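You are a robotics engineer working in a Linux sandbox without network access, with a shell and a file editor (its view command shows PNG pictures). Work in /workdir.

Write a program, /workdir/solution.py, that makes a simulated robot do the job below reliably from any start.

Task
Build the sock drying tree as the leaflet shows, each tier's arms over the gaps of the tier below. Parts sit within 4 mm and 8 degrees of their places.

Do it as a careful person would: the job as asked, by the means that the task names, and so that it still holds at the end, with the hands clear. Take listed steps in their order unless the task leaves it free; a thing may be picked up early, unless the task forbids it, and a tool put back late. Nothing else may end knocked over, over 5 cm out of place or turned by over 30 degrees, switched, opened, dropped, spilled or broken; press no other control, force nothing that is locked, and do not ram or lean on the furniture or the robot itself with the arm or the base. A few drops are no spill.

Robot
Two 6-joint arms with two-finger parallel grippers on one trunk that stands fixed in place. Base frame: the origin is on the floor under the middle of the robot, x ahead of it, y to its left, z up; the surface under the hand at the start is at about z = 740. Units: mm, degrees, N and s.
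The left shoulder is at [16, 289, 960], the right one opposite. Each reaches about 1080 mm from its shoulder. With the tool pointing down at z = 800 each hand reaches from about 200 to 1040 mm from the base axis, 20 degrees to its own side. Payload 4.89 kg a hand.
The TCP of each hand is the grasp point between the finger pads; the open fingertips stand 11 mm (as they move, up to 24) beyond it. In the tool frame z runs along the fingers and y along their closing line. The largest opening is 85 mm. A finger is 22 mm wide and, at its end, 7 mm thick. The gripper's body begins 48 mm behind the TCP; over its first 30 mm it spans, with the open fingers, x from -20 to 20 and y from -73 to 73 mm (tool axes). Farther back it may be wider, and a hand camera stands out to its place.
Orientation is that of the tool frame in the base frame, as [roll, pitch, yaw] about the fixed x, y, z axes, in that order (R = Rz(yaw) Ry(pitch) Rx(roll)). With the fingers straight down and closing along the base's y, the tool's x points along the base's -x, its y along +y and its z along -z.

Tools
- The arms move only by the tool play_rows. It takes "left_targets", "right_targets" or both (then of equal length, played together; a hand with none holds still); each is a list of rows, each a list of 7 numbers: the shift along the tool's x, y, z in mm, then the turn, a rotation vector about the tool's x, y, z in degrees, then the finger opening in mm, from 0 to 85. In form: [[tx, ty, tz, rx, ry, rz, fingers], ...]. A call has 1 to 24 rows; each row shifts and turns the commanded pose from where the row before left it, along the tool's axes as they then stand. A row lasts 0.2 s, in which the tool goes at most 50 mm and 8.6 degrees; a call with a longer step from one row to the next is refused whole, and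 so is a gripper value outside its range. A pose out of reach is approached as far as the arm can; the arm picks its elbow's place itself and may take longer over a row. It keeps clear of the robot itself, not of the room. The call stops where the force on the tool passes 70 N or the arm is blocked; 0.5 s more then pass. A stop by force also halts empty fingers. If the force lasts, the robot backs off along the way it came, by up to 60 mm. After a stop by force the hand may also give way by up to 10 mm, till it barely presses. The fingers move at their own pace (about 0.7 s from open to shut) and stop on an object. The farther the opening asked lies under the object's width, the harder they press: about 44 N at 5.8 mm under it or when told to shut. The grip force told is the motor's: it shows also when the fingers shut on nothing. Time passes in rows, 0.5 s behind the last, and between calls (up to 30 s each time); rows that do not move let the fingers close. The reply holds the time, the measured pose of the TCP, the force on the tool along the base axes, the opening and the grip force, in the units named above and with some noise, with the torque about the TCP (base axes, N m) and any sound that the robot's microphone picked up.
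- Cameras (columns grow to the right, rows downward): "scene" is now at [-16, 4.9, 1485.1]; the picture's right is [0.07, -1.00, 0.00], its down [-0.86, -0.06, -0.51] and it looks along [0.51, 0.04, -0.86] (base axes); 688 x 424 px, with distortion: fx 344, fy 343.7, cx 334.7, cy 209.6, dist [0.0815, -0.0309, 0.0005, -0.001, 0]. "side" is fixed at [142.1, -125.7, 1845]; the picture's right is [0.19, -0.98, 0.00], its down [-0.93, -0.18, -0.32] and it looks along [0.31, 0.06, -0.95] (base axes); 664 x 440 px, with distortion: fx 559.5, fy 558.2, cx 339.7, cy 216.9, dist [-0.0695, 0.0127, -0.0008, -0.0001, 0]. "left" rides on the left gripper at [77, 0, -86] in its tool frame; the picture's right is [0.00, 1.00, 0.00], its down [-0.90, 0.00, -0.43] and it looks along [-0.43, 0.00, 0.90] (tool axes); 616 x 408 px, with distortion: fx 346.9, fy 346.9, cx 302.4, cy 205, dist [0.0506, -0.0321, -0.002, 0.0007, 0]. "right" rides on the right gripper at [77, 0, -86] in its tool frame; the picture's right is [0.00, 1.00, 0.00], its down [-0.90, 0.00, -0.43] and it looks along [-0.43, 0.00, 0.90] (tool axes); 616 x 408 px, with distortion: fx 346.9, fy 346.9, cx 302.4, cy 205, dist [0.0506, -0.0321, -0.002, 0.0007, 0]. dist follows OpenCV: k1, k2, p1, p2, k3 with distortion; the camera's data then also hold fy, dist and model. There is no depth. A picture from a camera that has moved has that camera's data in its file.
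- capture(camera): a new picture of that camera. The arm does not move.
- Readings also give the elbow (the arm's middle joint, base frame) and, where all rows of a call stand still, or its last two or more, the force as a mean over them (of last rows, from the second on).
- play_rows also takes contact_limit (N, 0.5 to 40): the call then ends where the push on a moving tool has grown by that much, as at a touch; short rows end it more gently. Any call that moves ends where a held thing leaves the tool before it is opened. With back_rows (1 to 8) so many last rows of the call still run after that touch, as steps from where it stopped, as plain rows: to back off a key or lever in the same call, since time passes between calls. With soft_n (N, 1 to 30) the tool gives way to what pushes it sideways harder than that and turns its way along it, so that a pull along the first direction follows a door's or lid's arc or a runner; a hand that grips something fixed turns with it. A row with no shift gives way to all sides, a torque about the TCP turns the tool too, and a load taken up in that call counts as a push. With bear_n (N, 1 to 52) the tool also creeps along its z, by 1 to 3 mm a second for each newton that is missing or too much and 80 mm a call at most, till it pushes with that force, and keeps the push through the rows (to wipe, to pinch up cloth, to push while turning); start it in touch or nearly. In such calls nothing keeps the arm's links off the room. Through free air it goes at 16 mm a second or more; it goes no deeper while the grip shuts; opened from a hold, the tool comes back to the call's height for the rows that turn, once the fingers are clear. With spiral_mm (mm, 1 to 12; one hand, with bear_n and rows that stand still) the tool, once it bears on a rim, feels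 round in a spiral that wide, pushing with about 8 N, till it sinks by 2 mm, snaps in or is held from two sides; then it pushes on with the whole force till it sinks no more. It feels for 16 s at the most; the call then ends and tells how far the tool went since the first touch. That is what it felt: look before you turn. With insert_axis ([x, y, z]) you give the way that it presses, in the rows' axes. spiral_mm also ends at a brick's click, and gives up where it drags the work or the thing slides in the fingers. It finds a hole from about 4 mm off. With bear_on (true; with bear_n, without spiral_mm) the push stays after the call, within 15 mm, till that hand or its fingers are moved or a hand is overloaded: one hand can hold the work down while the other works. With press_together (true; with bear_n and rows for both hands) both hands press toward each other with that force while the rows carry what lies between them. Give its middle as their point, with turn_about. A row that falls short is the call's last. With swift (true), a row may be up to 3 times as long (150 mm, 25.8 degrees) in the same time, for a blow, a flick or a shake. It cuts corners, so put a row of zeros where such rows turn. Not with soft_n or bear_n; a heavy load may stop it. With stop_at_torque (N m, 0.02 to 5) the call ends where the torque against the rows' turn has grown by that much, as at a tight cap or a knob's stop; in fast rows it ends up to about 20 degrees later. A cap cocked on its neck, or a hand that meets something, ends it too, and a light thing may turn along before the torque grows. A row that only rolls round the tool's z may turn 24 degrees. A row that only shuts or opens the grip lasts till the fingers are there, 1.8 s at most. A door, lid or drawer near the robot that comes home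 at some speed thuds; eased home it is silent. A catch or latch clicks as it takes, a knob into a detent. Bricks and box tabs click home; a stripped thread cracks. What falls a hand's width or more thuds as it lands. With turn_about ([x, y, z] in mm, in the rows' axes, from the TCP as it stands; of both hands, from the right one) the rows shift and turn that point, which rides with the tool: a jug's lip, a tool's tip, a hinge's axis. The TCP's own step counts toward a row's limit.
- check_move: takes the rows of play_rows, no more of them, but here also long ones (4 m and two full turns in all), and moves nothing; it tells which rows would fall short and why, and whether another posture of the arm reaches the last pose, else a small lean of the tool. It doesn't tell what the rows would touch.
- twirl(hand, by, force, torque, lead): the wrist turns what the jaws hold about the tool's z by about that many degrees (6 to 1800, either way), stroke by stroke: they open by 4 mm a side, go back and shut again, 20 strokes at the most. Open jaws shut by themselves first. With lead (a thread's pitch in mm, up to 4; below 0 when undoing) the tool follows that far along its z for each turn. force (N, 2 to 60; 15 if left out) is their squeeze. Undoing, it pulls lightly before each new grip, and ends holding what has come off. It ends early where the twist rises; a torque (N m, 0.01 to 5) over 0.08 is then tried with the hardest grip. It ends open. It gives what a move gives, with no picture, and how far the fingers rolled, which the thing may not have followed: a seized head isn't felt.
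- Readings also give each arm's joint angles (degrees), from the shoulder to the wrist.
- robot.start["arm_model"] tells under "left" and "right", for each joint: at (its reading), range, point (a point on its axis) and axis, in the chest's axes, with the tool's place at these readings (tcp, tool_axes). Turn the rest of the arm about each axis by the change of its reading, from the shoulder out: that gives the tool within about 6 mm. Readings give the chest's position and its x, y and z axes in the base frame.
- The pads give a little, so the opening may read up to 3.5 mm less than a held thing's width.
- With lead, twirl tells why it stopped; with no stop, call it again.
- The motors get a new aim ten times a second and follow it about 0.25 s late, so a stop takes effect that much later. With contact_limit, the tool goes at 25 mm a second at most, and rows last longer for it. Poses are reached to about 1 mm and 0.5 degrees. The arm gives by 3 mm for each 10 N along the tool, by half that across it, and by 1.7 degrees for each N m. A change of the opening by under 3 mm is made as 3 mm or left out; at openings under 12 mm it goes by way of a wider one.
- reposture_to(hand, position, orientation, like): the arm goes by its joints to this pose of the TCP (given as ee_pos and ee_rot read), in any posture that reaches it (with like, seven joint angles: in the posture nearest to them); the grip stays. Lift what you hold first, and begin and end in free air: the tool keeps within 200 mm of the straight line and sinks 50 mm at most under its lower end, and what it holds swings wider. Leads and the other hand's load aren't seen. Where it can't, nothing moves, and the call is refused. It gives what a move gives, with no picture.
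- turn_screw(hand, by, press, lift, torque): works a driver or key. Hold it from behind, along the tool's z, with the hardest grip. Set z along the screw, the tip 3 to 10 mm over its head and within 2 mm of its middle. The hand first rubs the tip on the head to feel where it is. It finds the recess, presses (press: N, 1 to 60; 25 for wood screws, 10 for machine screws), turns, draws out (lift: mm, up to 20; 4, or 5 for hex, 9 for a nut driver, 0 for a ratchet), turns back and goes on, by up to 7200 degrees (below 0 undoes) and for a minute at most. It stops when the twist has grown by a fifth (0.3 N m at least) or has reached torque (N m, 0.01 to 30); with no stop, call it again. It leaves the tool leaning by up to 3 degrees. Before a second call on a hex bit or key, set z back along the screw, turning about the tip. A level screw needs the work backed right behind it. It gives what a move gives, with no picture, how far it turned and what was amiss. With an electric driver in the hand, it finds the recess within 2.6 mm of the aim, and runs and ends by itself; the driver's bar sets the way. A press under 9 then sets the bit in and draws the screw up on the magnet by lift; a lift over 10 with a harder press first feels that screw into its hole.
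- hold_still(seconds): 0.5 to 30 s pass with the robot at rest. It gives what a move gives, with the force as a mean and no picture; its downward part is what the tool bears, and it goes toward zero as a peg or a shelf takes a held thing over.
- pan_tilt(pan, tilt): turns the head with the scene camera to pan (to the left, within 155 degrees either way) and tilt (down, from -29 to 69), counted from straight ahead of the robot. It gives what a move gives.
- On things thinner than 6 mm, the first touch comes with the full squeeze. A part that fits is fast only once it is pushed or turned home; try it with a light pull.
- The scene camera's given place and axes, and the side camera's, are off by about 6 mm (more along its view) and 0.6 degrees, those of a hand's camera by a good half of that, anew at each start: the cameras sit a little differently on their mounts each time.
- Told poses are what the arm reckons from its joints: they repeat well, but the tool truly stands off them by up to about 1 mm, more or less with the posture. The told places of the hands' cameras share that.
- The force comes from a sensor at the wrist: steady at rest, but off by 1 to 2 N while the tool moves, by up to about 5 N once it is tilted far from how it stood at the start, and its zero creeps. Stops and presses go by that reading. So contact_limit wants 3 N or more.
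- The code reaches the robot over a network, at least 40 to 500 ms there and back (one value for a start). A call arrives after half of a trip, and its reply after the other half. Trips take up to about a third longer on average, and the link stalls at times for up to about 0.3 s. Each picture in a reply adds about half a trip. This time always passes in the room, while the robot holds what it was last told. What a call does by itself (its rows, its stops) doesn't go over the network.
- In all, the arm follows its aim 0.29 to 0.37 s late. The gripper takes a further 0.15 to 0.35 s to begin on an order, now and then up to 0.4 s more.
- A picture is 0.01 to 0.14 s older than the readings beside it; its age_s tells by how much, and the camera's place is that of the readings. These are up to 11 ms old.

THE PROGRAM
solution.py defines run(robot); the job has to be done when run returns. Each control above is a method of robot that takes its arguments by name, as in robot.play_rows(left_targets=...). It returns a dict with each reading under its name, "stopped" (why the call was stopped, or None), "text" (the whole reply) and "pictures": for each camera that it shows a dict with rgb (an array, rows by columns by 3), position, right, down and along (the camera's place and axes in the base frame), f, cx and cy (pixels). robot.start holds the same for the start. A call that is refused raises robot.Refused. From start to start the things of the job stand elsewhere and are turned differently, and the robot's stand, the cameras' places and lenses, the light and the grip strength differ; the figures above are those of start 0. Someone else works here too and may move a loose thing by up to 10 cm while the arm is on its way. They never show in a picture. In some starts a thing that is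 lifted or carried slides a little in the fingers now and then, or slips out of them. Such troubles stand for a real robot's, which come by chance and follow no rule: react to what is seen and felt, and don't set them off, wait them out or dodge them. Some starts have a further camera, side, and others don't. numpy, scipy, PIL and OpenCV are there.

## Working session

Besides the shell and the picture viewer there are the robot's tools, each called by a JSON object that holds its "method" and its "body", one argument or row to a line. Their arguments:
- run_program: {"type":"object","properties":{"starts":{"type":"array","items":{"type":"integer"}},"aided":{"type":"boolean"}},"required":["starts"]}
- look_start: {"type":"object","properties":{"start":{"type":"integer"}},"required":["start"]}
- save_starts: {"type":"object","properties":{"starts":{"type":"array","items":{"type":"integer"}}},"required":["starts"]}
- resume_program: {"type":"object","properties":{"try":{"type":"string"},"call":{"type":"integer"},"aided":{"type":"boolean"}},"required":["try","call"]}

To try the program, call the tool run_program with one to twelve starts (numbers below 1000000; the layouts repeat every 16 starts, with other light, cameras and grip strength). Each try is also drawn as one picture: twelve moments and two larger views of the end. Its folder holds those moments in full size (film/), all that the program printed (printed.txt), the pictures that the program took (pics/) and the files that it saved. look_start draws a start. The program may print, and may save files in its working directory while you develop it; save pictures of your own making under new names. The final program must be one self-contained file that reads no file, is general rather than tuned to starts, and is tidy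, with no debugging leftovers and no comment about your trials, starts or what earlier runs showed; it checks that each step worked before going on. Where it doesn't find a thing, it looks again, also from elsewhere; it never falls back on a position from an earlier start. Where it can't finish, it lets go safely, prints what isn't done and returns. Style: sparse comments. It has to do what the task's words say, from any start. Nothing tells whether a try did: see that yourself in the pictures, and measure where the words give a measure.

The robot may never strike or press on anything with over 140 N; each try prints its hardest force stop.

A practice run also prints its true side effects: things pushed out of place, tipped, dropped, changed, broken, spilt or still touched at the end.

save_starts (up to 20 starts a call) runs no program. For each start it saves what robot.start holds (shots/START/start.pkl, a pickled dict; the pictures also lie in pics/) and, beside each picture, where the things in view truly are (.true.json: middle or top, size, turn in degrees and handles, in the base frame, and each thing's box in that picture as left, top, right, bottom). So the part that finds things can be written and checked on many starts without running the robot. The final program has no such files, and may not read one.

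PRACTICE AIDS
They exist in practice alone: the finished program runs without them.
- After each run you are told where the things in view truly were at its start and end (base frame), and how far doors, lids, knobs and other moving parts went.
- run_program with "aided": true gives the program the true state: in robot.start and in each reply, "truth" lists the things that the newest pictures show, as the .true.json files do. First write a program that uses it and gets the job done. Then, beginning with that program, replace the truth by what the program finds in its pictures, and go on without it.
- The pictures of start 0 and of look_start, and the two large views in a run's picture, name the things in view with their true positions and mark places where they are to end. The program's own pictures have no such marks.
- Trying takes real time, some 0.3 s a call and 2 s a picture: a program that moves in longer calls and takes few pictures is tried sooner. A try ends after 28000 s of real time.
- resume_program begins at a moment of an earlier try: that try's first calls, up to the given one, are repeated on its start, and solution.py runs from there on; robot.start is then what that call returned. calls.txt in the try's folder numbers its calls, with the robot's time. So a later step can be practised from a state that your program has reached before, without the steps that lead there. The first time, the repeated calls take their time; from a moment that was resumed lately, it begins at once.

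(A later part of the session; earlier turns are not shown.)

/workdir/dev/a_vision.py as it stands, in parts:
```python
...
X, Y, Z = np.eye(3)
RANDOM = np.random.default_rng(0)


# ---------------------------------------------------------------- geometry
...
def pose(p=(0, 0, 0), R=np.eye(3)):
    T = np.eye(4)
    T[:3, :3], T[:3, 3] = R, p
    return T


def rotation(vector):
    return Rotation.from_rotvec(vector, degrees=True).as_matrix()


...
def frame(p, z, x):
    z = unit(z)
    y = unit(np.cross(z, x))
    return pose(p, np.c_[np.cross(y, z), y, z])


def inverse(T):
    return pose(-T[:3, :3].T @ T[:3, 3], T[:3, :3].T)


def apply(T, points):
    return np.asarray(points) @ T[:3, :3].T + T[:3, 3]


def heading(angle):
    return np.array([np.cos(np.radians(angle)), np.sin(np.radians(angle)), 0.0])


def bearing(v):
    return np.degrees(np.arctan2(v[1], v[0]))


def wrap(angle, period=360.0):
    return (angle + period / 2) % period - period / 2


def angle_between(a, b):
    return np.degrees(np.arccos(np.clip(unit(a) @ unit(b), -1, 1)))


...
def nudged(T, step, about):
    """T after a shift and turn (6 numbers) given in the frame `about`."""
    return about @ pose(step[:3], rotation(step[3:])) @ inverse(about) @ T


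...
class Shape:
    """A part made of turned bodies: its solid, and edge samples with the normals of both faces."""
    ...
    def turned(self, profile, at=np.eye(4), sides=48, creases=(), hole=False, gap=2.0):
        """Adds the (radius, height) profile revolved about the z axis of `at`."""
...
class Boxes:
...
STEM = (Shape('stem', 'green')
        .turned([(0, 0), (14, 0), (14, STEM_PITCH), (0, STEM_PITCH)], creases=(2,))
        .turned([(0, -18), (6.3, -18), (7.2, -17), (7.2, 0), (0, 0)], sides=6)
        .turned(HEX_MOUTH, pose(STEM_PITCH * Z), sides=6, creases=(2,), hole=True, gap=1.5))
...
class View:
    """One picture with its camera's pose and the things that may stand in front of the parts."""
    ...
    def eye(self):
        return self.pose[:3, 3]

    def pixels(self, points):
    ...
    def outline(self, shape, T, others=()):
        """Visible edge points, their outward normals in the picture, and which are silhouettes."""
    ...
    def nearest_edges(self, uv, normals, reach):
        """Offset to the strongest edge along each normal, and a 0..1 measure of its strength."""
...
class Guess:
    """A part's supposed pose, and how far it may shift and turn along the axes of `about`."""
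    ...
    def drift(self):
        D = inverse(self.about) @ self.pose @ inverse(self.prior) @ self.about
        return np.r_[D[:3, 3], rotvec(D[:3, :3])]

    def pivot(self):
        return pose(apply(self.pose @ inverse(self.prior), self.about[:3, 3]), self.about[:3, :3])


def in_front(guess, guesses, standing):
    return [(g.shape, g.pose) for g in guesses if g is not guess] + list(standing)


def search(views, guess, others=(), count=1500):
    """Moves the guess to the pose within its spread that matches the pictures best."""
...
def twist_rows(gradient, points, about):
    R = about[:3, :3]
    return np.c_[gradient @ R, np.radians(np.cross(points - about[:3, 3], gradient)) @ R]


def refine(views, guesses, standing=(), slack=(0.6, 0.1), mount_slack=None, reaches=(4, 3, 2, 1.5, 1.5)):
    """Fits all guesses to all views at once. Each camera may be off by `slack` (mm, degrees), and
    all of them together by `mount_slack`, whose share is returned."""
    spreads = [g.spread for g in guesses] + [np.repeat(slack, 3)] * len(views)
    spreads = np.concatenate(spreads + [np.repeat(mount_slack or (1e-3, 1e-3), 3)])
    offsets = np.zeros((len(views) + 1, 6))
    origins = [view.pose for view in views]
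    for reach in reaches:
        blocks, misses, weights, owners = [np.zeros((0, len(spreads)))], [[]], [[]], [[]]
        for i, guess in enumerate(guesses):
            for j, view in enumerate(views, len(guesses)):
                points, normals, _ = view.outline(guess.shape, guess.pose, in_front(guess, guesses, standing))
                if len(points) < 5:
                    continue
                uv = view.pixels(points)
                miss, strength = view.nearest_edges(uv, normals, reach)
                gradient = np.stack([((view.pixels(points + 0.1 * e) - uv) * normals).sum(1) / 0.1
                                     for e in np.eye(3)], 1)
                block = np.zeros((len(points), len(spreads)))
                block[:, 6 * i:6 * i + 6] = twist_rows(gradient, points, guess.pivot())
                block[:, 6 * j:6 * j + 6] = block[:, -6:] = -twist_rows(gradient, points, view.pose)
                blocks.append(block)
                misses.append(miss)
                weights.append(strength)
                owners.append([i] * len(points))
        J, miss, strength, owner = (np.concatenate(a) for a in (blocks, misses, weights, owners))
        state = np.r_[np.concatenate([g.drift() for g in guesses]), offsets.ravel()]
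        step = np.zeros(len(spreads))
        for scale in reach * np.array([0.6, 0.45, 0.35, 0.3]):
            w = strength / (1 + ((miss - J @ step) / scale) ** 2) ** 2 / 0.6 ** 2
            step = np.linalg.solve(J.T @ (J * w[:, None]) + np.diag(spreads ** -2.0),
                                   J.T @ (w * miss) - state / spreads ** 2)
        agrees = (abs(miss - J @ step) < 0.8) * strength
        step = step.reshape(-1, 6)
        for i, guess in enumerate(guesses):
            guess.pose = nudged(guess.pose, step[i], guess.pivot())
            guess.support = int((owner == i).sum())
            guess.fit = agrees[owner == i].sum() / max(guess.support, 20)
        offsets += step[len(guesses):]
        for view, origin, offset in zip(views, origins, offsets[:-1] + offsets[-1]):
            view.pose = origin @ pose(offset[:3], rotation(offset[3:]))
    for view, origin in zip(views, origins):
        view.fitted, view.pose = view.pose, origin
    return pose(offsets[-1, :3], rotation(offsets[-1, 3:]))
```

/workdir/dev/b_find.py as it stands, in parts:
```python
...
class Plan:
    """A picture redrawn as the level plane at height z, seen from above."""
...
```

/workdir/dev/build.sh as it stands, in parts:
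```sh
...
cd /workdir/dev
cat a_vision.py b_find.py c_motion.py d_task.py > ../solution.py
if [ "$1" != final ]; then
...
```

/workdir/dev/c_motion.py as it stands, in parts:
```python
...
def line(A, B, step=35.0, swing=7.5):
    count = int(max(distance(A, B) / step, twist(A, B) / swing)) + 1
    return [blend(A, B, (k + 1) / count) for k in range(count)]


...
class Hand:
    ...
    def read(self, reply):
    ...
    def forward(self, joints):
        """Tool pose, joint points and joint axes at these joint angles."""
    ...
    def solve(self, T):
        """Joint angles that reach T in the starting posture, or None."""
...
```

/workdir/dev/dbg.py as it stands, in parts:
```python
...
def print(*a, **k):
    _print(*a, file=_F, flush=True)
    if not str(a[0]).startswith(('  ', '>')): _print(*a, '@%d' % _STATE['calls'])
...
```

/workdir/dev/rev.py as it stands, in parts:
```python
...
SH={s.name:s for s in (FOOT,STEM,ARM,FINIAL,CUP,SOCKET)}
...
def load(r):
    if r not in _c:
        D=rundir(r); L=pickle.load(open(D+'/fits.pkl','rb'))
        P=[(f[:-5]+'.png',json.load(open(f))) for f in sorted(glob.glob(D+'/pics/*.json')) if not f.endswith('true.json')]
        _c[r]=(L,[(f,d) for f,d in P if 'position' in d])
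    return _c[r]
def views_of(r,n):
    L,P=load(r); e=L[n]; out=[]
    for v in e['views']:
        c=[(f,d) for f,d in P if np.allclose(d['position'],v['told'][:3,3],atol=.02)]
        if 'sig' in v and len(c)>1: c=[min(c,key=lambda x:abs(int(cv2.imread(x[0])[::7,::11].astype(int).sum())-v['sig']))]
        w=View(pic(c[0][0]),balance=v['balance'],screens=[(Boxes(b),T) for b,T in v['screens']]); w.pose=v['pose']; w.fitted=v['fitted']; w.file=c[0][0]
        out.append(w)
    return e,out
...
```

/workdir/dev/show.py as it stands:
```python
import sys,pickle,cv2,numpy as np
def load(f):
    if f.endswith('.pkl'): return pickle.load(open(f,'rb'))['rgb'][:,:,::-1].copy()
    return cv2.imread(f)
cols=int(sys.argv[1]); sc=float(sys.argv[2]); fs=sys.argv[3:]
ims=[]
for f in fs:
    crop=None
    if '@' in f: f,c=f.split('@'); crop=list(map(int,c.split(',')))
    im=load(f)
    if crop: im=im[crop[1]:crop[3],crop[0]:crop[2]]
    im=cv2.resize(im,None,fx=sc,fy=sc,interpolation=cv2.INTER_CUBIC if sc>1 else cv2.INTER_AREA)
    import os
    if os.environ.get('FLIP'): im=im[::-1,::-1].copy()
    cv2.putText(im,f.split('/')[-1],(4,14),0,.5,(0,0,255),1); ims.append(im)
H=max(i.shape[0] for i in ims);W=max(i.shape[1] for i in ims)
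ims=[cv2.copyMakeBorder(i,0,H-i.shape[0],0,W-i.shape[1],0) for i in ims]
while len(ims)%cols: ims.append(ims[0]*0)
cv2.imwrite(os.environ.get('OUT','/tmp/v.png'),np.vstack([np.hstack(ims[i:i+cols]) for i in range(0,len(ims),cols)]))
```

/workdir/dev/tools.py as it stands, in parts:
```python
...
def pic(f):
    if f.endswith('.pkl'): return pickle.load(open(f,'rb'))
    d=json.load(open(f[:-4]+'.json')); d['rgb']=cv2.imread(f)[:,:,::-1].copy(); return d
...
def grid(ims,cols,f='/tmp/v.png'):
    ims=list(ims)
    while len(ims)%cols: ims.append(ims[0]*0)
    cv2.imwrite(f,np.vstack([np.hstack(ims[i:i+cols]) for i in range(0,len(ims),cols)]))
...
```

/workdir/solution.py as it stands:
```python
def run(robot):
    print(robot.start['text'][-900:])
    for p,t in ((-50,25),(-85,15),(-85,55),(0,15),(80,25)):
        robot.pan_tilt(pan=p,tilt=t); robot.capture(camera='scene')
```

View /tmp/v.png

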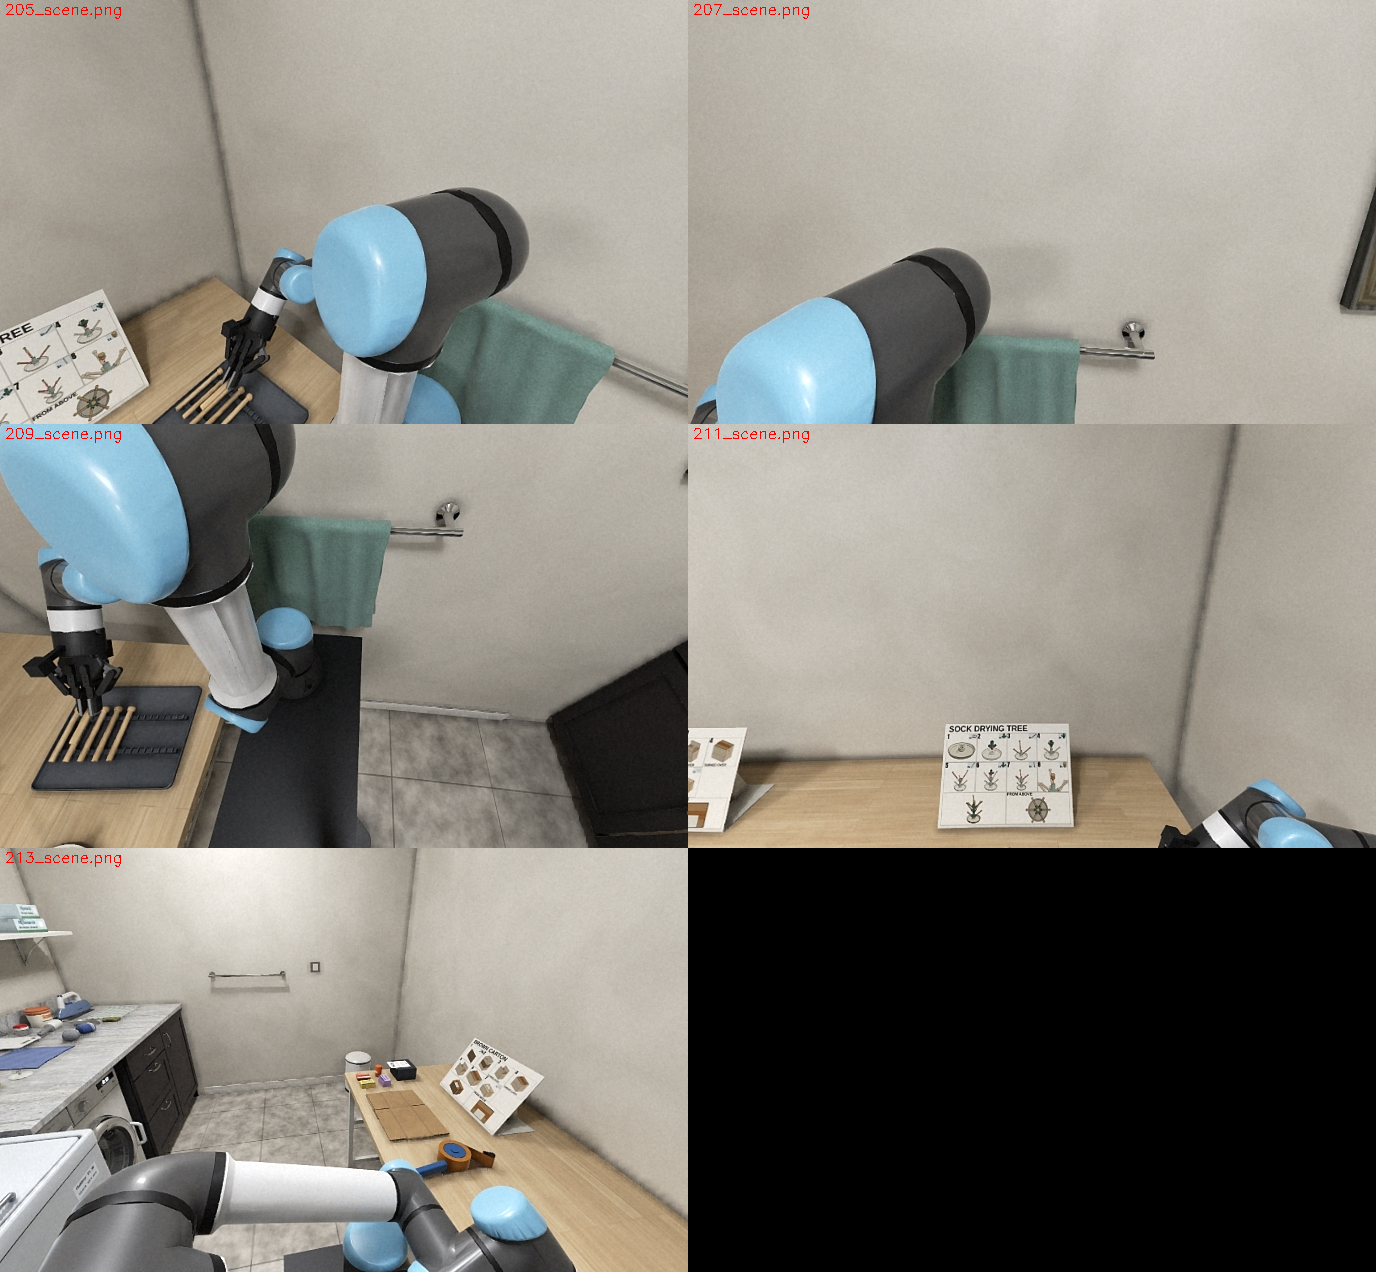

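```bash
cd /workdir/dev; cat > sim.py <<'E'
"""offline Hand model"""
from tools import *
exec(open('/workdir/dev/c_motion.py').read())
class R:
    def __init__(s,n=0): s.start=pickle.load(open('/workdir/shots/%d/start.pkl'%n,'rb'))
def ray(view,u,v):
    K=np.array([[view.focal[0],0,view.centre[0]],[0,view.focal[1],view.centre[1]],[0,0,1]])
    x,y=cv2.undistortPoints(np.array([[[u,v]]],float),K,view.dist)[0,0]
    return view.pose[:3,:3]@[x,y,1]
def hit(view,u,v,z=None,y=None):
    d=ray(view,u,v); t=(z-view.eye[2])/d[2] if z is not None else (y-view.eye[1])/d[1]
    return view.eye+t*d
E
cat > t5.py <<'E'
from sim import *
r=R(6); print(r.start['arm_model']['right'])
h=Hand(r,'right')
q=np.array([-21.7, -5.4, 133.6, 104.7, 50.4, 55.4]); T,p,a=h.forward(q); print(T[:3,3]); print(np.c_[p,a])
v=View(pic('../runs/011_start6/pics/209_scene.png'))
for u,w in ((365,284),(508,297),(548,298)): print('floor',hit(v,u,w,z=0))
for u,w in ((0,210),(195,220)): print('table',hit(v,u,w,z=740))
v=View(pic('../runs/011_start6/pics/211_scene.png'))
for u,w in ((1146-688,334),(1185-688,405),(760-688,336)): print('table',hit(v,u,w,z=740))
E
python3 t5.py
```

```text
{'at': [-14.31, 12.01, 0.0, 94.26, 106.29, 90.0, -14.34], 'range': [[-170.0, 170.0], [-95.0, 112.0], [0.0, 0.0], [2.0, 164.0], [-66.0, 273.0], [-170.0, 170.0], [-175.0, 175.0]], 'point': [[60.0, -420.0, 0.0], [94.1, -286.3, 0.0], [94.1, -286.3, 0.0], [147.4, -435.1, 415.7], [512.0, -528.1, 305.9], [543.4, -405.0, 305.9], [640.3, -429.7, 205.9]], 'axis': [[0.0, 0.0, 1.0], [0.2471, 0.969, 0.0], [0.0, 0.0, 0.0], [0.2471, 0.969, 0.0], [-0.2471, -0.969, 0.0], [-0.969, 0.2471, -0.0003], [0.0003, -0.0002, -1.0]], 'slides': [False, False, False, False, False, False, False], 'tcp': [640.4, -429.7, 63.8], 'tool_axes': [[-1.0, -0.0005, -0.0003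], [-0.0005, 1.0, -0.0002], [0.0003, -0.0002, -1.0]]}
[ 431.92 -257.62  929.92]
[[  60.2  -420.    960.2     0.      0.      1.  ]
 [ 111.21 -291.8   960.2     0.37    0.93    0.  ]
 [  25.6  -398.74 1383.31    0.37    0.93    0.  ]
 [ 311.81 -512.64 1140.93   -0.37   -0.93   -0.  ]
 [ 358.78 -394.6  1140.92   -0.85    0.34    0.4 ]
 [ 438.98 -357.87 1030.38   -0.05    0.71   -0.71]]
floor [-194.86 -638.87    0.  ]
floor [-926.13 -641.56    0.  ]
floor [-1122.22  -656.95     0.  ]
table [ 980.88 -508.96  740.  ]
table [ 391.19 -521.23  740.  ]
table [1049.01 -514.39  740.  ]
table [ 734.87 -498.95  740.  ]
table [1058.33 1069.99  740.  ]
```

```bash
cd /workdir/dev; cat > t5.py <<'E'
from sim import *
v=View(pic('../runs/011_start6/pics/209_scene.png'))
print('mount',hit(v,448,88,y=-650))
for y in (-590,-580,-570): print('rail end',hit(v,462,109,y=y), 'towel',hit(v,388,97,y=y),hit(v,250,92,y=y),hit(v,372,202,y=y))
ims=[]
for n in range(16):
    v=View(pic('../shots/%d/pics/000_scene.png'%n))
    P=Plan(v,740,5.0,((100,-1000),(1300,200)))
    im=np.uint8(np.clip(P.of(v.rgb[...,0]),0,255)); im=np.dstack([np.uint8(np.clip(P.of(v.rgb[...,c]),0,255)) for c in (2,1,0)])
    im=cv2.resize(im[::-1,::-1],None,fx=1.25,fy=1.25)
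    for y in (-400,-500,-600,-700): cv2.line(im,(int((200-y)/4),0),(int((200-y)/4),300),(0,0,255) if y==-500 else (255,0,0),1)
    cv2.putText(im,str(n),(3,14),0,.5,(0,0,255),1); ims.append(im)
grid(ims,4)
E
python3 t5.py
```

```text
mount [-268.29 -650.   1137.97]
rail end [-289.85 -590.   1131.58] towel [-141.03 -590.   1151.75] [ 136.86 -590.   1145.94] [-147.67 -590.    803.66]
rail end [-285.76 -580.   1138.56] towel [-139.83 -580.   1158.34] [ 132.66 -580.   1152.64] [-146.35 -580.    817.01]
rail end [-281.68 -570.   1145.53] towel [-138.64 -570.   1164.92] [ 128.45 -570.   1159.33] [-145.02 -570.    830.35]
```

View /tmp/v.png

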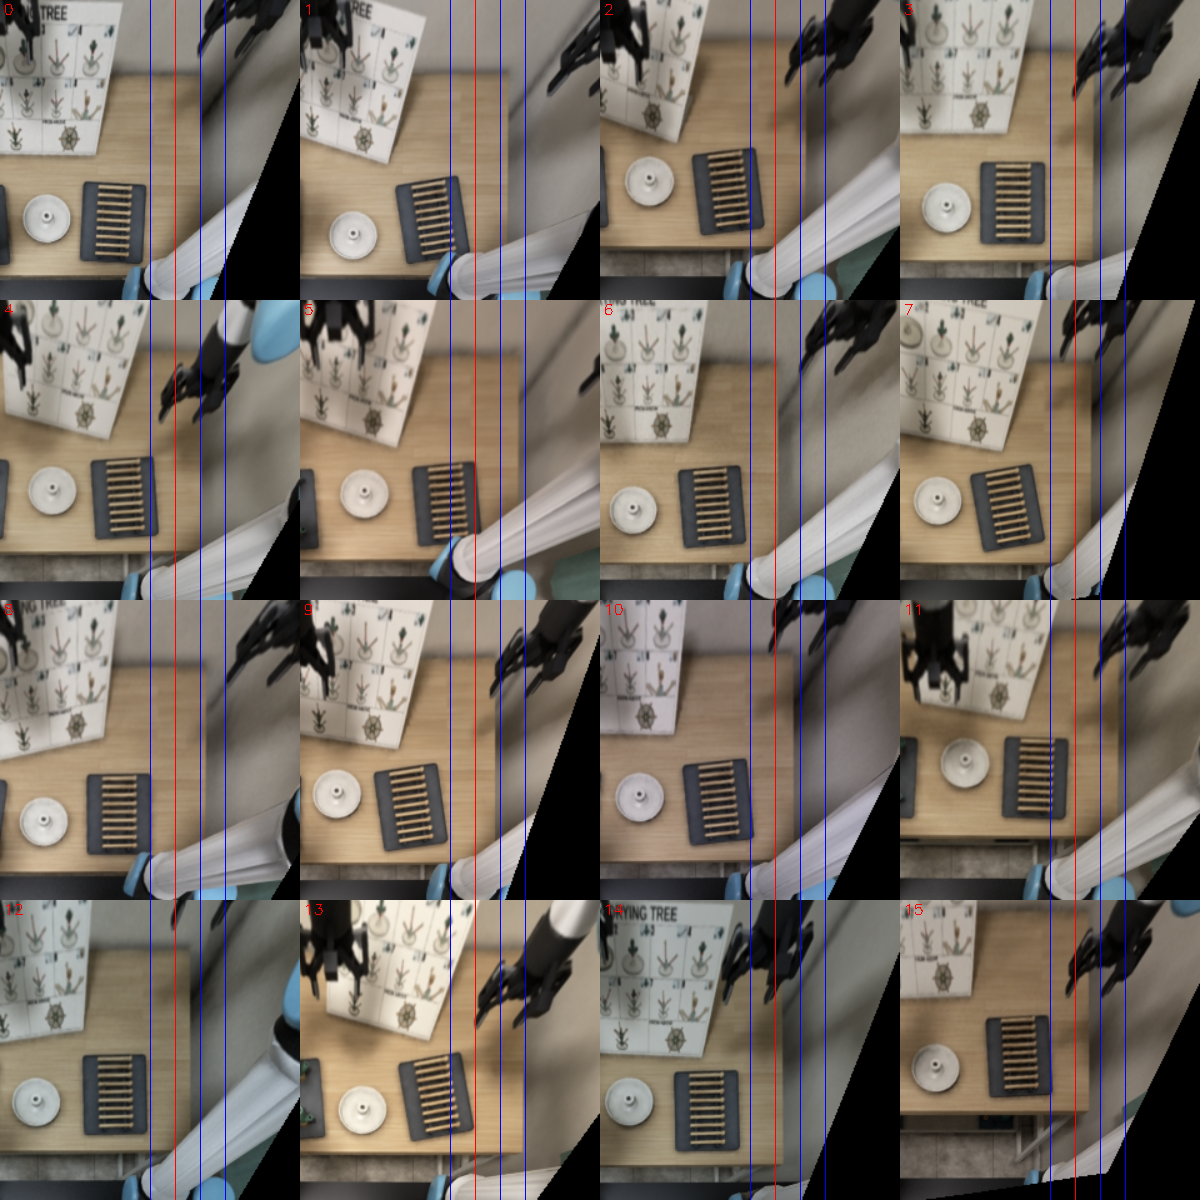

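```bash
cd /workdir/dev; cat > t6.py <<'E'
from sim import *
def table_edge(view, z, foot):
    plan = Plan(view, z, 4.0, ((foot[0] - 100, foot[1] - 800), (foot[0] + 450, foot[1] - 420)))
    yellow = plan.of(view.level[..., 0] - view.level[..., 2])
    step = np.median(yellow[:, 6:] - yellow[:, :-6], 0)
    return plan.low[1] + plan.cell * (np.convolve(step, np.ones(5), 'same').argmax() + 3), step.max()
r=R(6); h=Hand(r,'right'); h.limits[2,1]=180
for n in range(16):
    th=json.load(open('../shots/%d/pics/000_scene.true.json'%n))['things']
    foot=[t['centre'] for t in th if 'foot' in t['name']][0]
    arms=sorted([t for t in th if t['name']=='wooden arm'],key=lambda t:t['centre'][0])
    e,st=table_edge(View(pic('../shots/%d/pics/000_scene.png'%n)),740,foot)
    s='%2d foot %d %d edge %d (%.2f) rel %d arm0 %s |'%(n,foot[0],foot[1],e,st,foot[1]-e,arms[0]['centre'][:2])
    for lean in (15,25,35):
      for roll in (0,15):
        q4=0;wy=1e9
        for t in arms:
            d=heading(wrap(t['yaw'],180)+90); pt=np.sin(np.radians(lean))*d-np.cos(np.radians(lean))*Z
            pt=rotation(d*roll)@pt
            for up in (0,60,150):
                q=h.solve(frame(np.array(t['centre'])-15*pt+up*Z,pt,d))
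                if q is None: q4=999; continue
                q4=max(q4,q[2]); wy=min(wy,h.forward(q)[1][3,1]-e)
        s+=' %d/%d: %d %d;'%(lean,roll,q4,wy)
    print(s)
E
python3 t6.py
```

```text
 0 foot 413 2 edge -606 (0.22) rel 608 arm0 [275.0, -251.0] | 15/0: 165 158; 15/15: 155 154; 25/0: 168 127; 25/15: 157 121; 35/0: 169 99; 35/15: 159 91;
 1 foot 344 -7 edge -635 (0.22) rel 628 arm0 [284.0, -336.0] | 15/0: 164 158; 15/15: 153 156; 25/0: 162 129; 25/15: 152 126; 35/0: 160 101; 35/15: 151 97;
 2 foot 536 -4 edge -628 (0.22) rel 624 arm0 [377.0, -323.0] | 15/0: 150 148; 15/15: 139 147; 25/0: 150 118; 25/15: 139 116; 35/0: 148 89; 35/15: 138 86;
 3 foot 439 4 edge -576 (0.22) rel 580 arm0 [333.0, -248.0] | 15/0: 156 139; 15/15: 145 139; 25/0: 158 106; 25/15: 148 104; 35/0: 159 76; 35/15: 149 73;
 4 foot 526 -23 edge -607 (0.21) rel 584 arm0 [375.0, -314.0] | 15/0: 151 129; 15/15: 140 128; 25/0: 151 96; 25/15: 140 95; 35/0: 150 66; 35/15: 140 64;
 5 foot 493 -57 edge -677 (0.22) rel 620 arm0 [331.0, -390.0] | 15/0: 157 148; 15/15: 147 147; 25/0: 155 115; 25/15: 145 113; 35/0: 152 84; 35/15: 143 80;
 6 foot 447 66 edge -514 (0.23) rel 580 arm0 [337.0, -256.0] | 15/0: 155 78; 15/15: 144 78; 25/0: 156 50; 25/15: 146 49; 35/0: 157 22; 35/15: 147 20;
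 7 foot 482 46 edge -566 (0.23) rel 612 arm0 [333.0, -251.0] | 15/0: 154 134; 15/15: 143 139; 25/0: 155 109; 25/15: 144 109; 35/0: 154 85; 35/15: 145 82;
 8 foot 385 19 edge -625 (0.23) rel 644 arm0 [289.0, -272.0] | 15/0: 164 171; 15/15: 153 169; 25/0: 165 140; 25/15: 155 136; 35/0: 165 111; 35/15: 156 105;
 9 foot 505 52 edge -584 (0.22) rel 636 arm0 [330.0, -251.0] | 15/0: 155 152; 15/15: 144 155; 25/0: 156 127; 25/15: 145 126; 35/0: 156 102; 35/15: 146 100;
10 foot 485 35 edge -577 (0.23) rel 612 arm0 [341.0, -279.0] | 15/0: 155 127; 15/15: 144 126; 25/0: 156 99; 25/15: 145 97; 35/0: 155 70; 35/15: 146 68;
11 foot 615 -61 edge -677 (0.23) rel 616 arm0 [439.0, -330.0] | 15/0: 143 166; 15/15: 132 161; 25/0: 143 132; 25/15: 132 126; 35/0: 142 101; 35/15: 133 94;
12 foot 477 45 edge -563 (0.22) rel 608 arm0 [384.0, -264.0] | 15/0: 149 116; 15/15: 138 116; 25/0: 150 82; 25/15: 140 81; 35/0: 151 51; 35/15: 141 49;
13 foot 453 -33 edge -697 (0.22) rel 664 arm0 [383.0, -343.0] | 15/0: 149 205; 15/15: 138 205; 25/0: 147 177; 25/15: 137 174; 35/0: 144 148; 35/15: 135 144;
14 foot 486 84 edge -532 (0.24) rel 616 arm0 [325.0, -217.0] | 15/0: 155 120; 15/15: 145 121; 25/0: 158 90; 25/15: 148 89; 35/0: 160 60; 35/15: 150 58;
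15 foot 603 46 edge -558 (0.22) rel 604 arm0 [529.0, -288.0] | 15/0: 127 92; 15/15: 115 92; 25/0: 127 59; 25/15: 116 58; 35/0: 127 28; 35/15: 117 26;
```

```bash
cd /workdir/dev
cat > bench.py <<'E'
from rev import *
import pickle
def cases(runs):
    out=[]
    for r in runs:
        L,_=load(r); last=None
        for n,e in enumerate(L):
            g=e['guesses'][0]
            if e['who']=='fit_stored': last=n
            if last is not None and e['who']=='fit_beside_tree' and g['name']=='arm' and g['spread'][0]==5:
                e,V=views_of(r,n); out.append((r,n,e,V)); last=None
    return out
if __name__=='__main__':
    C=cases(['9/2','9/3']+['10/%d'%s for s in (4,5,6,7,9)])
    pickle.dump([(r,n,e,[v.file for v in V]) for r,n,e,V in C],open('/tmp/cases.pkl','wb')); print(len(C))
    for r,n,e,V in C:
        g=e['guesses'][0]; D=inverse(g['prior'])@g['pose']; tip=apply(inverse(g['about']),apply(g['pose'],-24*Z))-apply(inverse(g['about']),apply(g['prior'],-24*Z))
        ax=g['prior'][:3,2]; aside=wrap(bearing(V[1].eye-g['pose'][:3,3])-bearing(ax))
        print(r,n,'perp %.1f side %.1f ax %.1f'%((tip[0]-tip[2])*.707,tip[1],(tip[0]+tip[2])*.707),'aside %d'%aside,'%.2f'%g['fit'],end=' ;  ' )
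E
python3 bench.py
```

```text
50
9/2 102 perp 0.5 side 0.5 ax -1.3 aside 84 0.73 ;  9/2 109 perp 1.3 side 0.3 ax -2.3 aside -69 0.78 ;  9/2 116 perp -0.8 side -1.0 ax 0.1 aside -143 0.74 ;  9/2 130 perp 0.5 side 0.3 ax -1.6 aside 52 0.73 ;  9/2 137 perp 1.2 side -0.8 ax -2.4 aside -100 0.75 ;  9/2 144 perp 1.6 side 1.5 ax -2.1 aside 113 0.64 ;  9/2 158 perp 0.2 side 0.3 ax -1.9 aside 105 0.66 ;  9/2 165 perp -0.1 side -0.2 ax -1.8 aside -70 0.75 ;  9/2 172 perp 0.5 side -0.3 ax -1.5 aside -146 0.69 ;  9/3 102 perp -0.2 side 0.2 ax -1.1 aside 127 0.68 ;  9/3 109 perp -1.3 side -0.4 ax -0.3 aside 47 0.76 ;  9/3 116 perp 0.8 side 0.3 ax -1.9 aside -96 0.72 ;  9/3 133 perp -0.3 side 1.0 ax -2.0 aside 99 0.61 ;  9/3 140 perp 0.5 side -0.4 ax -1.3 aside -107 0.93 ;  9/3 147 perp -2.3 side 0.0 ax 0.8 aside 151 0.54 ;  9/3 161 perp -0.3 side 1.0 ax -1.8 aside 125 0.50 ;  10/4 110 perp 0.2 side -0.1 ax 0.2 aside 134 0.61 ;  10/4 117 perp -0.4 side -0.8 ax 0.8 aside 56 0.83 ;  10/4 124 perp -0.1 side 0.7 ax -0.6 aside -107 0.78 ;  10/4 138 perp 3.8 side -0.2 ax -2.6 aside -142 0.53 ;  10/5 110 perp 0.3 side 0.3 ax -0.9 aside 103 0.74 ;  10/5 117 perp 0.2 side -0.2 ax -0.6 aside -61 0.80 ;  10/5 124 perp 0.4 side -0.2 ax -1.1 aside -146 0.84 ;  10/5 138 perp 0.8 side 0.8 ax -2.1 aside 50 0.73 ;  10/5 145 perp 0.0 side 0.4 ax -2.0 aside -102 0.80 ;  10/5 152 perp 1.9 side 0.9 ax -1.2 aside 147 0.82 ;  10/5 166 perp 2.1 side 1.1 ax -2.3 aside 101 0.63 ;  10/5 173 perp 0.4 side 0.3 ax -1.9 aside -64 0.75 ;  10/5 183 perp 5.1 side -1.1 ax -0.6 aside -149 0.50 ;  10/6 110 perp 0.5 side -0.5 ax -1.6 aside -41 0.75 ;  10/6 117 perp 1.1 side -0.1 ax -1.3 aside -142 0.69 ;  10/6 124 perp 0.9 side 0.6 ax -1.8 aside 109 0.75 ;  10/7 110 perp 0.6 side 0.5 ax -1.1 aside 92 0.69 ;  10/7 117 perp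 -0.4 side -0.8 ax -1.3 aside -62 0.83 ;  10/7 124 perp 1.1 side 0.5 ax -1.2 aside -148 0.75 ;  10/7 138 perp 0.2 side 0.6 ax -1.2 aside 136 0.66 ;  10/7 145 perp 0.2 side 0.0 ax -1.8 aside 46 0.73 ;  10/7 152 perp 1.1 side 0.2 ax -1.5 aside -105 0.78 ;  10/7 166 perp 0.7 side -1.1 ax -0.7 aside 98 0.63 ;  10/7 173 perp 1.1 side 0.2 ax -0.4 aside -52 0.55 ;  10/7 180 perp 0.9 side 0.2 ax -0.7 aside -149 0.51 ;  10/9 110 perp 0.6 side 0.3 ax 1.1 aside 106 0.78 ;  10/9 117 perp -0.1 side 0.3 ax -0.7 aside -68 0.83 ;  10/9 124 perp -0.0 side -0.5 ax -0.5 aside -152 0.78 ;  10/9 138 perp 1.3 side 1.1 ax -0.3 aside 84 0.81 ;  10/9 145 perp -0.1 side 0.2 ax -1.0 aside -100 0.85 ;  10/9 152 perp 1.7 side -0.7 ax -0.7 aside 147 0.81 ;  10/9 166 perp 1.5 side 0.4 ax -0.9 aside 102 0.70 ;  10/9 173 perp -0.6 side -0.3 ax -0.0 aside -61 0.67 ;  10/9 180 perp 3.9 side -0.5 ax -0.3 aside -146 0.55 ;  
```

```bash
cd /workdir/dev; cp a_vision.py a_vision.v1; python3 - <<'E'
s=open('a_vision.py').read()
a=s.index("def refine(views")
s=s[:a]+'''def refine(views, guesses, standing=(), slack=(0.6, 0.1), mount_slack=None, reaches=(4, 3, 2, 1.5, 1.5)):
    """Fits all guesses to all views at once. Each camera may be off by `slack` (mm, degrees), and
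    all of them together by `mount_slack`, whose share is returned. Shading makes a round part look
    slimmer, so each silhouette may also swell or shrink by some pixels."""
    pairs = [(i, j) for i in range(len(guesses)) for j in range(len(views))]
    spreads = np.concatenate([g.spread for g in guesses] + [np.repeat(slack, 3)] * len(views)
                             + [np.repeat(mount_slack or (1e-3, 1e-3), 3), np.full(len(pairs), SWELL)])
    offsets, swells = np.zeros((len(views) + 1, 6)), np.zeros(len(pairs))
    origins = [view.pose for view in views]
    for reach in reaches:
        blocks, misses, weights, owners = [np.zeros((0, len(spreads)))], [[]], [[]], [[]]
        for k, (i, j) in enumerate(pairs):
            guess, view = guesses[i], views[j]
            points, normals, rim = view.outline(guess.shape, guess.pose, in_front(guess, guesses, standing))
            if len(points) < 5:
                continue
            uv = view.pixels(points)
            miss, strength = view.nearest_edges(uv + swells[k] * rim[:, None] * normals, normals, reach)
            gradient = np.stack([((view.pixels(points + 0.1 * e) - uv) * normals).sum(1) / 0.1 for e in np.eye(3)], 1)
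            block = np.zeros((len(points), len(guesses) + len(offsets), 6))
            block[:, i] = twist_rows(gradient, points, guess.pivot())
            block[:, len(guesses) + j] = block[:, -1] = -twist_rows(gradient, points, view.pose)
            blocks.append(np.c_[block.reshape(len(points), -1), np.outer(rim, np.eye(len(pairs))[k])])
            misses.append(miss)
            weights.append(strength)
            owners.append([i] * len(points))
        J, miss, strength, owner = (np.concatenate(a) for a in (blocks, misses, weights, owners))
        state = np.concatenate([g.drift() for g in guesses] + [offsets.ravel(), swells])
        step = np.zeros(len(spreads))
        for scale in reach * np.array([0.6, 0.45, 0.35, 0.3]):
            w = strength / (1 + ((miss - J @ step) / scale) ** 2) ** 2 / NOISE ** 2
            step = np.linalg.solve(J.T @ (J * w[:, None]) + np.diag(spreads ** -2.0),
                                   J.T @ (w * miss) - state / spreads ** 2)
        agrees = (abs(miss - J @ step) < 0.8) * strength
        swells += step[-len(pairs):]
        step = step[:-len(pairs)].reshape(-1, 6)
        for i, guess in enumerate(guesses):
            guess.pose = nudged(guess.pose, step[i], guess.pivot())
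            guess.support = int((owner == i).sum())
            guess.fit = agrees[owner == i].sum() / max(guess.support, 20)
        offsets += step[len(guesses):]
        for view, origin, offset in zip(views, origins, offsets[:-1] + offsets[-1]):
            view.pose = origin @ pose(offset[:3], rotation(offset[3:]))
    for view, origin in zip(views, origins):
        view.fitted, view.pose = view.pose, origin
    refine.swells = swells
    return pose(offsets[-1, :3], rotation(offsets[-1, 3:]))
'''
s=s.replace("RANDOM = np.random.default_rng(0)\n","RANDOM = np.random.default_rng(0)\nSWELL, NOISE = 0.7, 0.6\n")
open('a_vision.py','w').write(s)
E
cat > b2.py <<'E'
import sys
from rev import *
import a_vision as A
from multiprocessing import Pool
C=pickle.load(open('/tmp/cases.pkl','rb'))
def mk(c):
    r,n,e,files=c; V=[]
    for v,f in zip(e['views'],files):
        w=View(pic(f),balance=v['balance'],screens=[(Boxes(b),T) for b,T in v['screens']]); w.pose=v['pose']; V.append(w)
    return V
def armshape(crease,gap):
    P=[(0, -24), (5.2, -24), (6, -23.2), (6, 94), (9, 97.5), (9, 103),(6, 106.5), (0, 108)]
    s=Shape('arm','wood').turned(P,creases=crease)
    if gap:
        t=Shape('arm','wood').turned(P[:3]+[(6,-23.19)],creases=crease,gap=gap)
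        s.edges=np.r_[s.edges,t.edges]; s.crease=np.r_[s.crease,t.crease]; s.solid=np.r_[s.solid,t.solid]
    return s
def one(args):
    i,cfg=args; c=C[i]; e=c[2]; V=mk(c); g=e['guesses'][0]; b=e['guesses'][1]
    A.SWELL=cfg['swell']; A.NOISE=cfg.get('noise',.6); S=armshape(cfg['crease'],cfg['gap']); A.ARM=S
    st=[(S if n=='arm' else SH[n],T) for n,T in e['standing']]
    rng=np.random.default_rng(i); out=[]
    for slide in (0,1):
        d=np.zeros(6)
        if slide: a=rng.uniform(0,6.28); d[[0,2,4]]=5*np.cos(a),5*np.sin(a),rng.uniform(-7,7)
        prior=nudged(g['prior'],d,g['about']); about=pose(apply(prior,42*Z),g['about'][:3,:3]); tr=[]
        for se in (0,1):
            h=Guess(S,prior,g['spread'],about); base=Guess(STEM,b['pose'],b['spread'])
            if se: search(V,h,st+[(STEM,b['pose'])])
            refine(V,[h,base],st,**cfg.get('kw',{})); tr.append((h,refine.swells.copy()))
        h,sw=max(tr,key=lambda x:x[0].fit)
        tip=apply(inverse(g['about']),apply(h.pose,-24*Z))-apply(inverse(g['about']),apply(g['prior'],-24*Z))
        out.append([(tip[0]-tip[2])*.707,tip[1],(tip[0]+tip[2])*.707,angle_between(h.pose[:3,2],g['prior'][:3,2]),h.fit,sw[0],sw[1]])
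    return out
if __name__=='__main__':
    cv2.setNumThreads(1)
    for cfg in eval(sys.argv[1]):
        with Pool(2) as p: R=np.array(p.map(one,[(i,cfg) for i in range(len(C))]))
        print(cfg)
        for k in (0,1): print('  mean',R[:,k].mean(0),'sd',R[:,k,:3].std(0),'worst perp',np.sort(abs(R[:,k,0]))[-5:],[C[i][:2] for i in np.argsort(abs(R[:,k,0]))[-3:]],'minfit %.2f'%R[:,k,4].min())
E
export OMP_NUM_THREADS=1 OPENBLAS_NUM_THREADS=1; time python3 b2.py "[dict(swell=.001,crease=(),gap=0),dict(swell=.7,crease=(),gap=0),dict(swell=.7,crease=(1,),gap=1.0)]"
```

```text
{'swell': 0.001, 'crease': (), 'gap': 0}
  mean [ 0.65  0.14 -1.36  0.81  0.74 -0.   -0.  ] sd [1.15 0.66 1.05] worst perp [1.86 2.04 3.58 4.31 4.75] [('10/4', 138), ('10/9', 180), ('10/5', 183)] minfit 0.49
  mean [ 0.73  0.12 -1.49  0.92  0.74 -0.   -0.  ] sd [1.36 0.69 1.08] worst perp [1.92 3.58 4.24 5.09 5.57] [('10/9', 180), ('10/5', 183), ('10/7', 180)] minfit 0.46
{'swell': 0.7, 'crease': (), 'gap': 0}
  mean [ 0.62  0.09 -1.14  0.54  0.77 -0.28 -0.22] sd [0.73 0.61 0.95] worst perp [1.72 1.78 1.83 1.94 2.15] [('10/4', 110), ('10/7', 180), ('10/5', 183)] minfit 0.63
  mean [ 0.6   0.08 -1.31  0.57  0.77 -0.25 -0.22] sd [0.75 0.63 1.08] worst perp [1.68 1.81 1.82 2.14 2.2 ] [('9/2', 172), ('10/7', 180), ('10/5', 183)] minfit 0.63
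{'swell': 0.7, 'crease': (1,), 'gap': 1.0}
  mean [ 0.75  0.11 -1.37  0.63  0.76 -0.22 -0.26] sd [0.86 0.67 0.81] worst perp [1.97 1.98 2.1  2.1  2.76] [('9/3', 161), ('10/5', 152), ('9/2', 116)] minfit 0.58
  mean [ 0.63  0.1  -1.33  0.61  0.76 -0.22 -0.24] sd [0.84 0.65 0.89] worst perp [1.93 1.96 2.02 2.06 2.08] [('10/7', 180), ('10/5', 183), ('10/5', 152)] minfit 0.57
real	3m50.279s
user	7m21.973s
sys	0m5.718s
```

```bash
cd /workdir/dev; sed -n 164,176p ../runs/010_start4/calls.txt; cat > x1.py <<'E'
import numpy as np
def show(r):
    t=r['text'].split('\n'); print(r['time_s'],r['right_ee_pos'],r['right_ee_rot'],r['right_contact_force'],r['right_grip_width'],[l for l in t if not l.startswith(('left','right_','chest','head','time','right joints'))])
def run(robot):
    show(robot.start)
    a=np.array([.707,0,.707])
    show(robot.play_rows(right_targets=[[*(a*3),0,0,0,0]]*3+[[0]*7]))
    show(robot.play_rows(right_targets=[[0]*7]*3,bear_n=8,spiral_mm=5,insert_axis=list(a)))
    robot.capture(camera='left'); robot.capture(camera='right')
E
cp x1.py ../solution.py
```

```text
164 310.3 s play_rows
165 310.5 s check_move
166 314.6 s play_rows
167 314.7 s capture
168 314.8 s capture
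169 319.1 s play_rows
170 320.6 s play_rows
171 320.6 s capture
172 320.8 s capture
173 324.9 s play_rows
174 326.4 s play_rows
175 326.5 s capture
176 326.6 s capture
```

{"method": "resume_program", "body": {
  "try": "010_start4",
  "call": 170
}}

```text
start 4: the program ran to its end; ended at 340 s after 4 calls; force stops 0; side effects: tree arm is still touched; picture: runs/012_start4/film.png
truly, at the start (base frame, mm): drying tree foot middle [526.0, -23.0, 758.0], turned -20.0 degrees; tree stem middle [596.0, 223.0, 784.0], turned -86.0 degrees; wooden arm middle [375.0, -314.0, 762.0], turned -176.0 degrees; wooden arm middle [408.0, -312.0, 762.0], turned 4.0 degrees; wooden arm middle [440.0, -310.0, 762.0], turned 4.0 degrees; tree stem middle [520.0, 328.0, 784.0], turned -46.0 degrees; wooden arm middle [472.0, -308.0, 762.0], turned 4.0 degrees; wooden arm middle [504.0, -306.0, 762.0], turned 4.0 degrees; wooden arm middle [535.0, -304.0, 762.0], turned -176.0 degrees; tree stem middle [412.0, 241.0, 784.0], turned -116.0 degrees; wooden arm middle [568.0, -302.0, 762.0], turned 4.0 degrees; wooden arm middle [600.0, -300.0, 762.0], turned 4.0 degrees; wooden arm middle [631.0, -298.0, 762.0], turned -176.0 degrees; wooden finial middle [411.0, 359.0, 767.0], turned -96.0 degrees; grey dowel tray middle [503.0, -308.0, 751.0], turned -86.0 degrees; grey stem tray middle [510.0, 284.0, 751.0], turned -96.0 degrees
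truly, at the end (base frame, mm): drying tree foot middle [526.0, -23.0, 758.0], turned -20.0 degrees; tree stem middle [596.0, 223.0, 784.0], turned -86.0 degrees; wooden arm middle [589.0, -45.0, 837.0], turned 175.0 degrees; wooden arm middle [514.0, 46.0, 834.0], turned -98.0 degrees; wooden arm middle [473.0, -65.0, 835.0], turned 57.0 degrees; tree stem middle [527.0, -29.0, 857.0], turned -79.0 degrees; wooden arm middle [542.0, -109.0, 908.0], turned 87.0 degrees; wooden arm middle [506.0, -305.0, 762.0], turned 4.0 degrees; wooden arm middle [537.0, -304.0, 762.0], turned -176.0 degrees; tree stem middle [520.0, -27.0, 797.0], turned -140.0 degrees; wooden arm middle [570.0, -301.0, 762.0], turned 4.0 degrees; wooden arm middle [602.0, -299.0, 762.0], turned 4.0 degrees; wooden arm middle [633.0, -297.0, 762.0], turned 4.0 degrees; wooden finial middle [411.0, 359.0, 767.0], turned -96.0 degrees; grey dowel tray middle [505.0, -307.0, 751.0], turned -86.0 degrees; grey stem tray middle [510.0, 284.0, 751.0], turned -96.0 degrees
320.6 [543.4, -114.3, 940.0] [179.9, 3.7, 100.1] [0.2, 0.4, -0.5] 11.6 []
322.1 [542.1, -108.4, 932.7] [179.9, 3.7, 100.1] [0.0, -0.5, -0.6] 11.6 []
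339.7 [541.8, -108.1, 925.4] [179.7, 3.7, 100.0] [1.3, -3.5, 4.7] 11.6 ['the right tool went since the first touch: [-0.4, -3.8, -3.9]']
```

```bash
cd /workdir/dev; P=../runs/012_start4/pics; FLIP=1 python3 show.py 2 2.5 $(ls $P/*left.png)@180,100,420,300 $(ls $P/*right.png)@180,10,420,210
```

```text
(no output)
```

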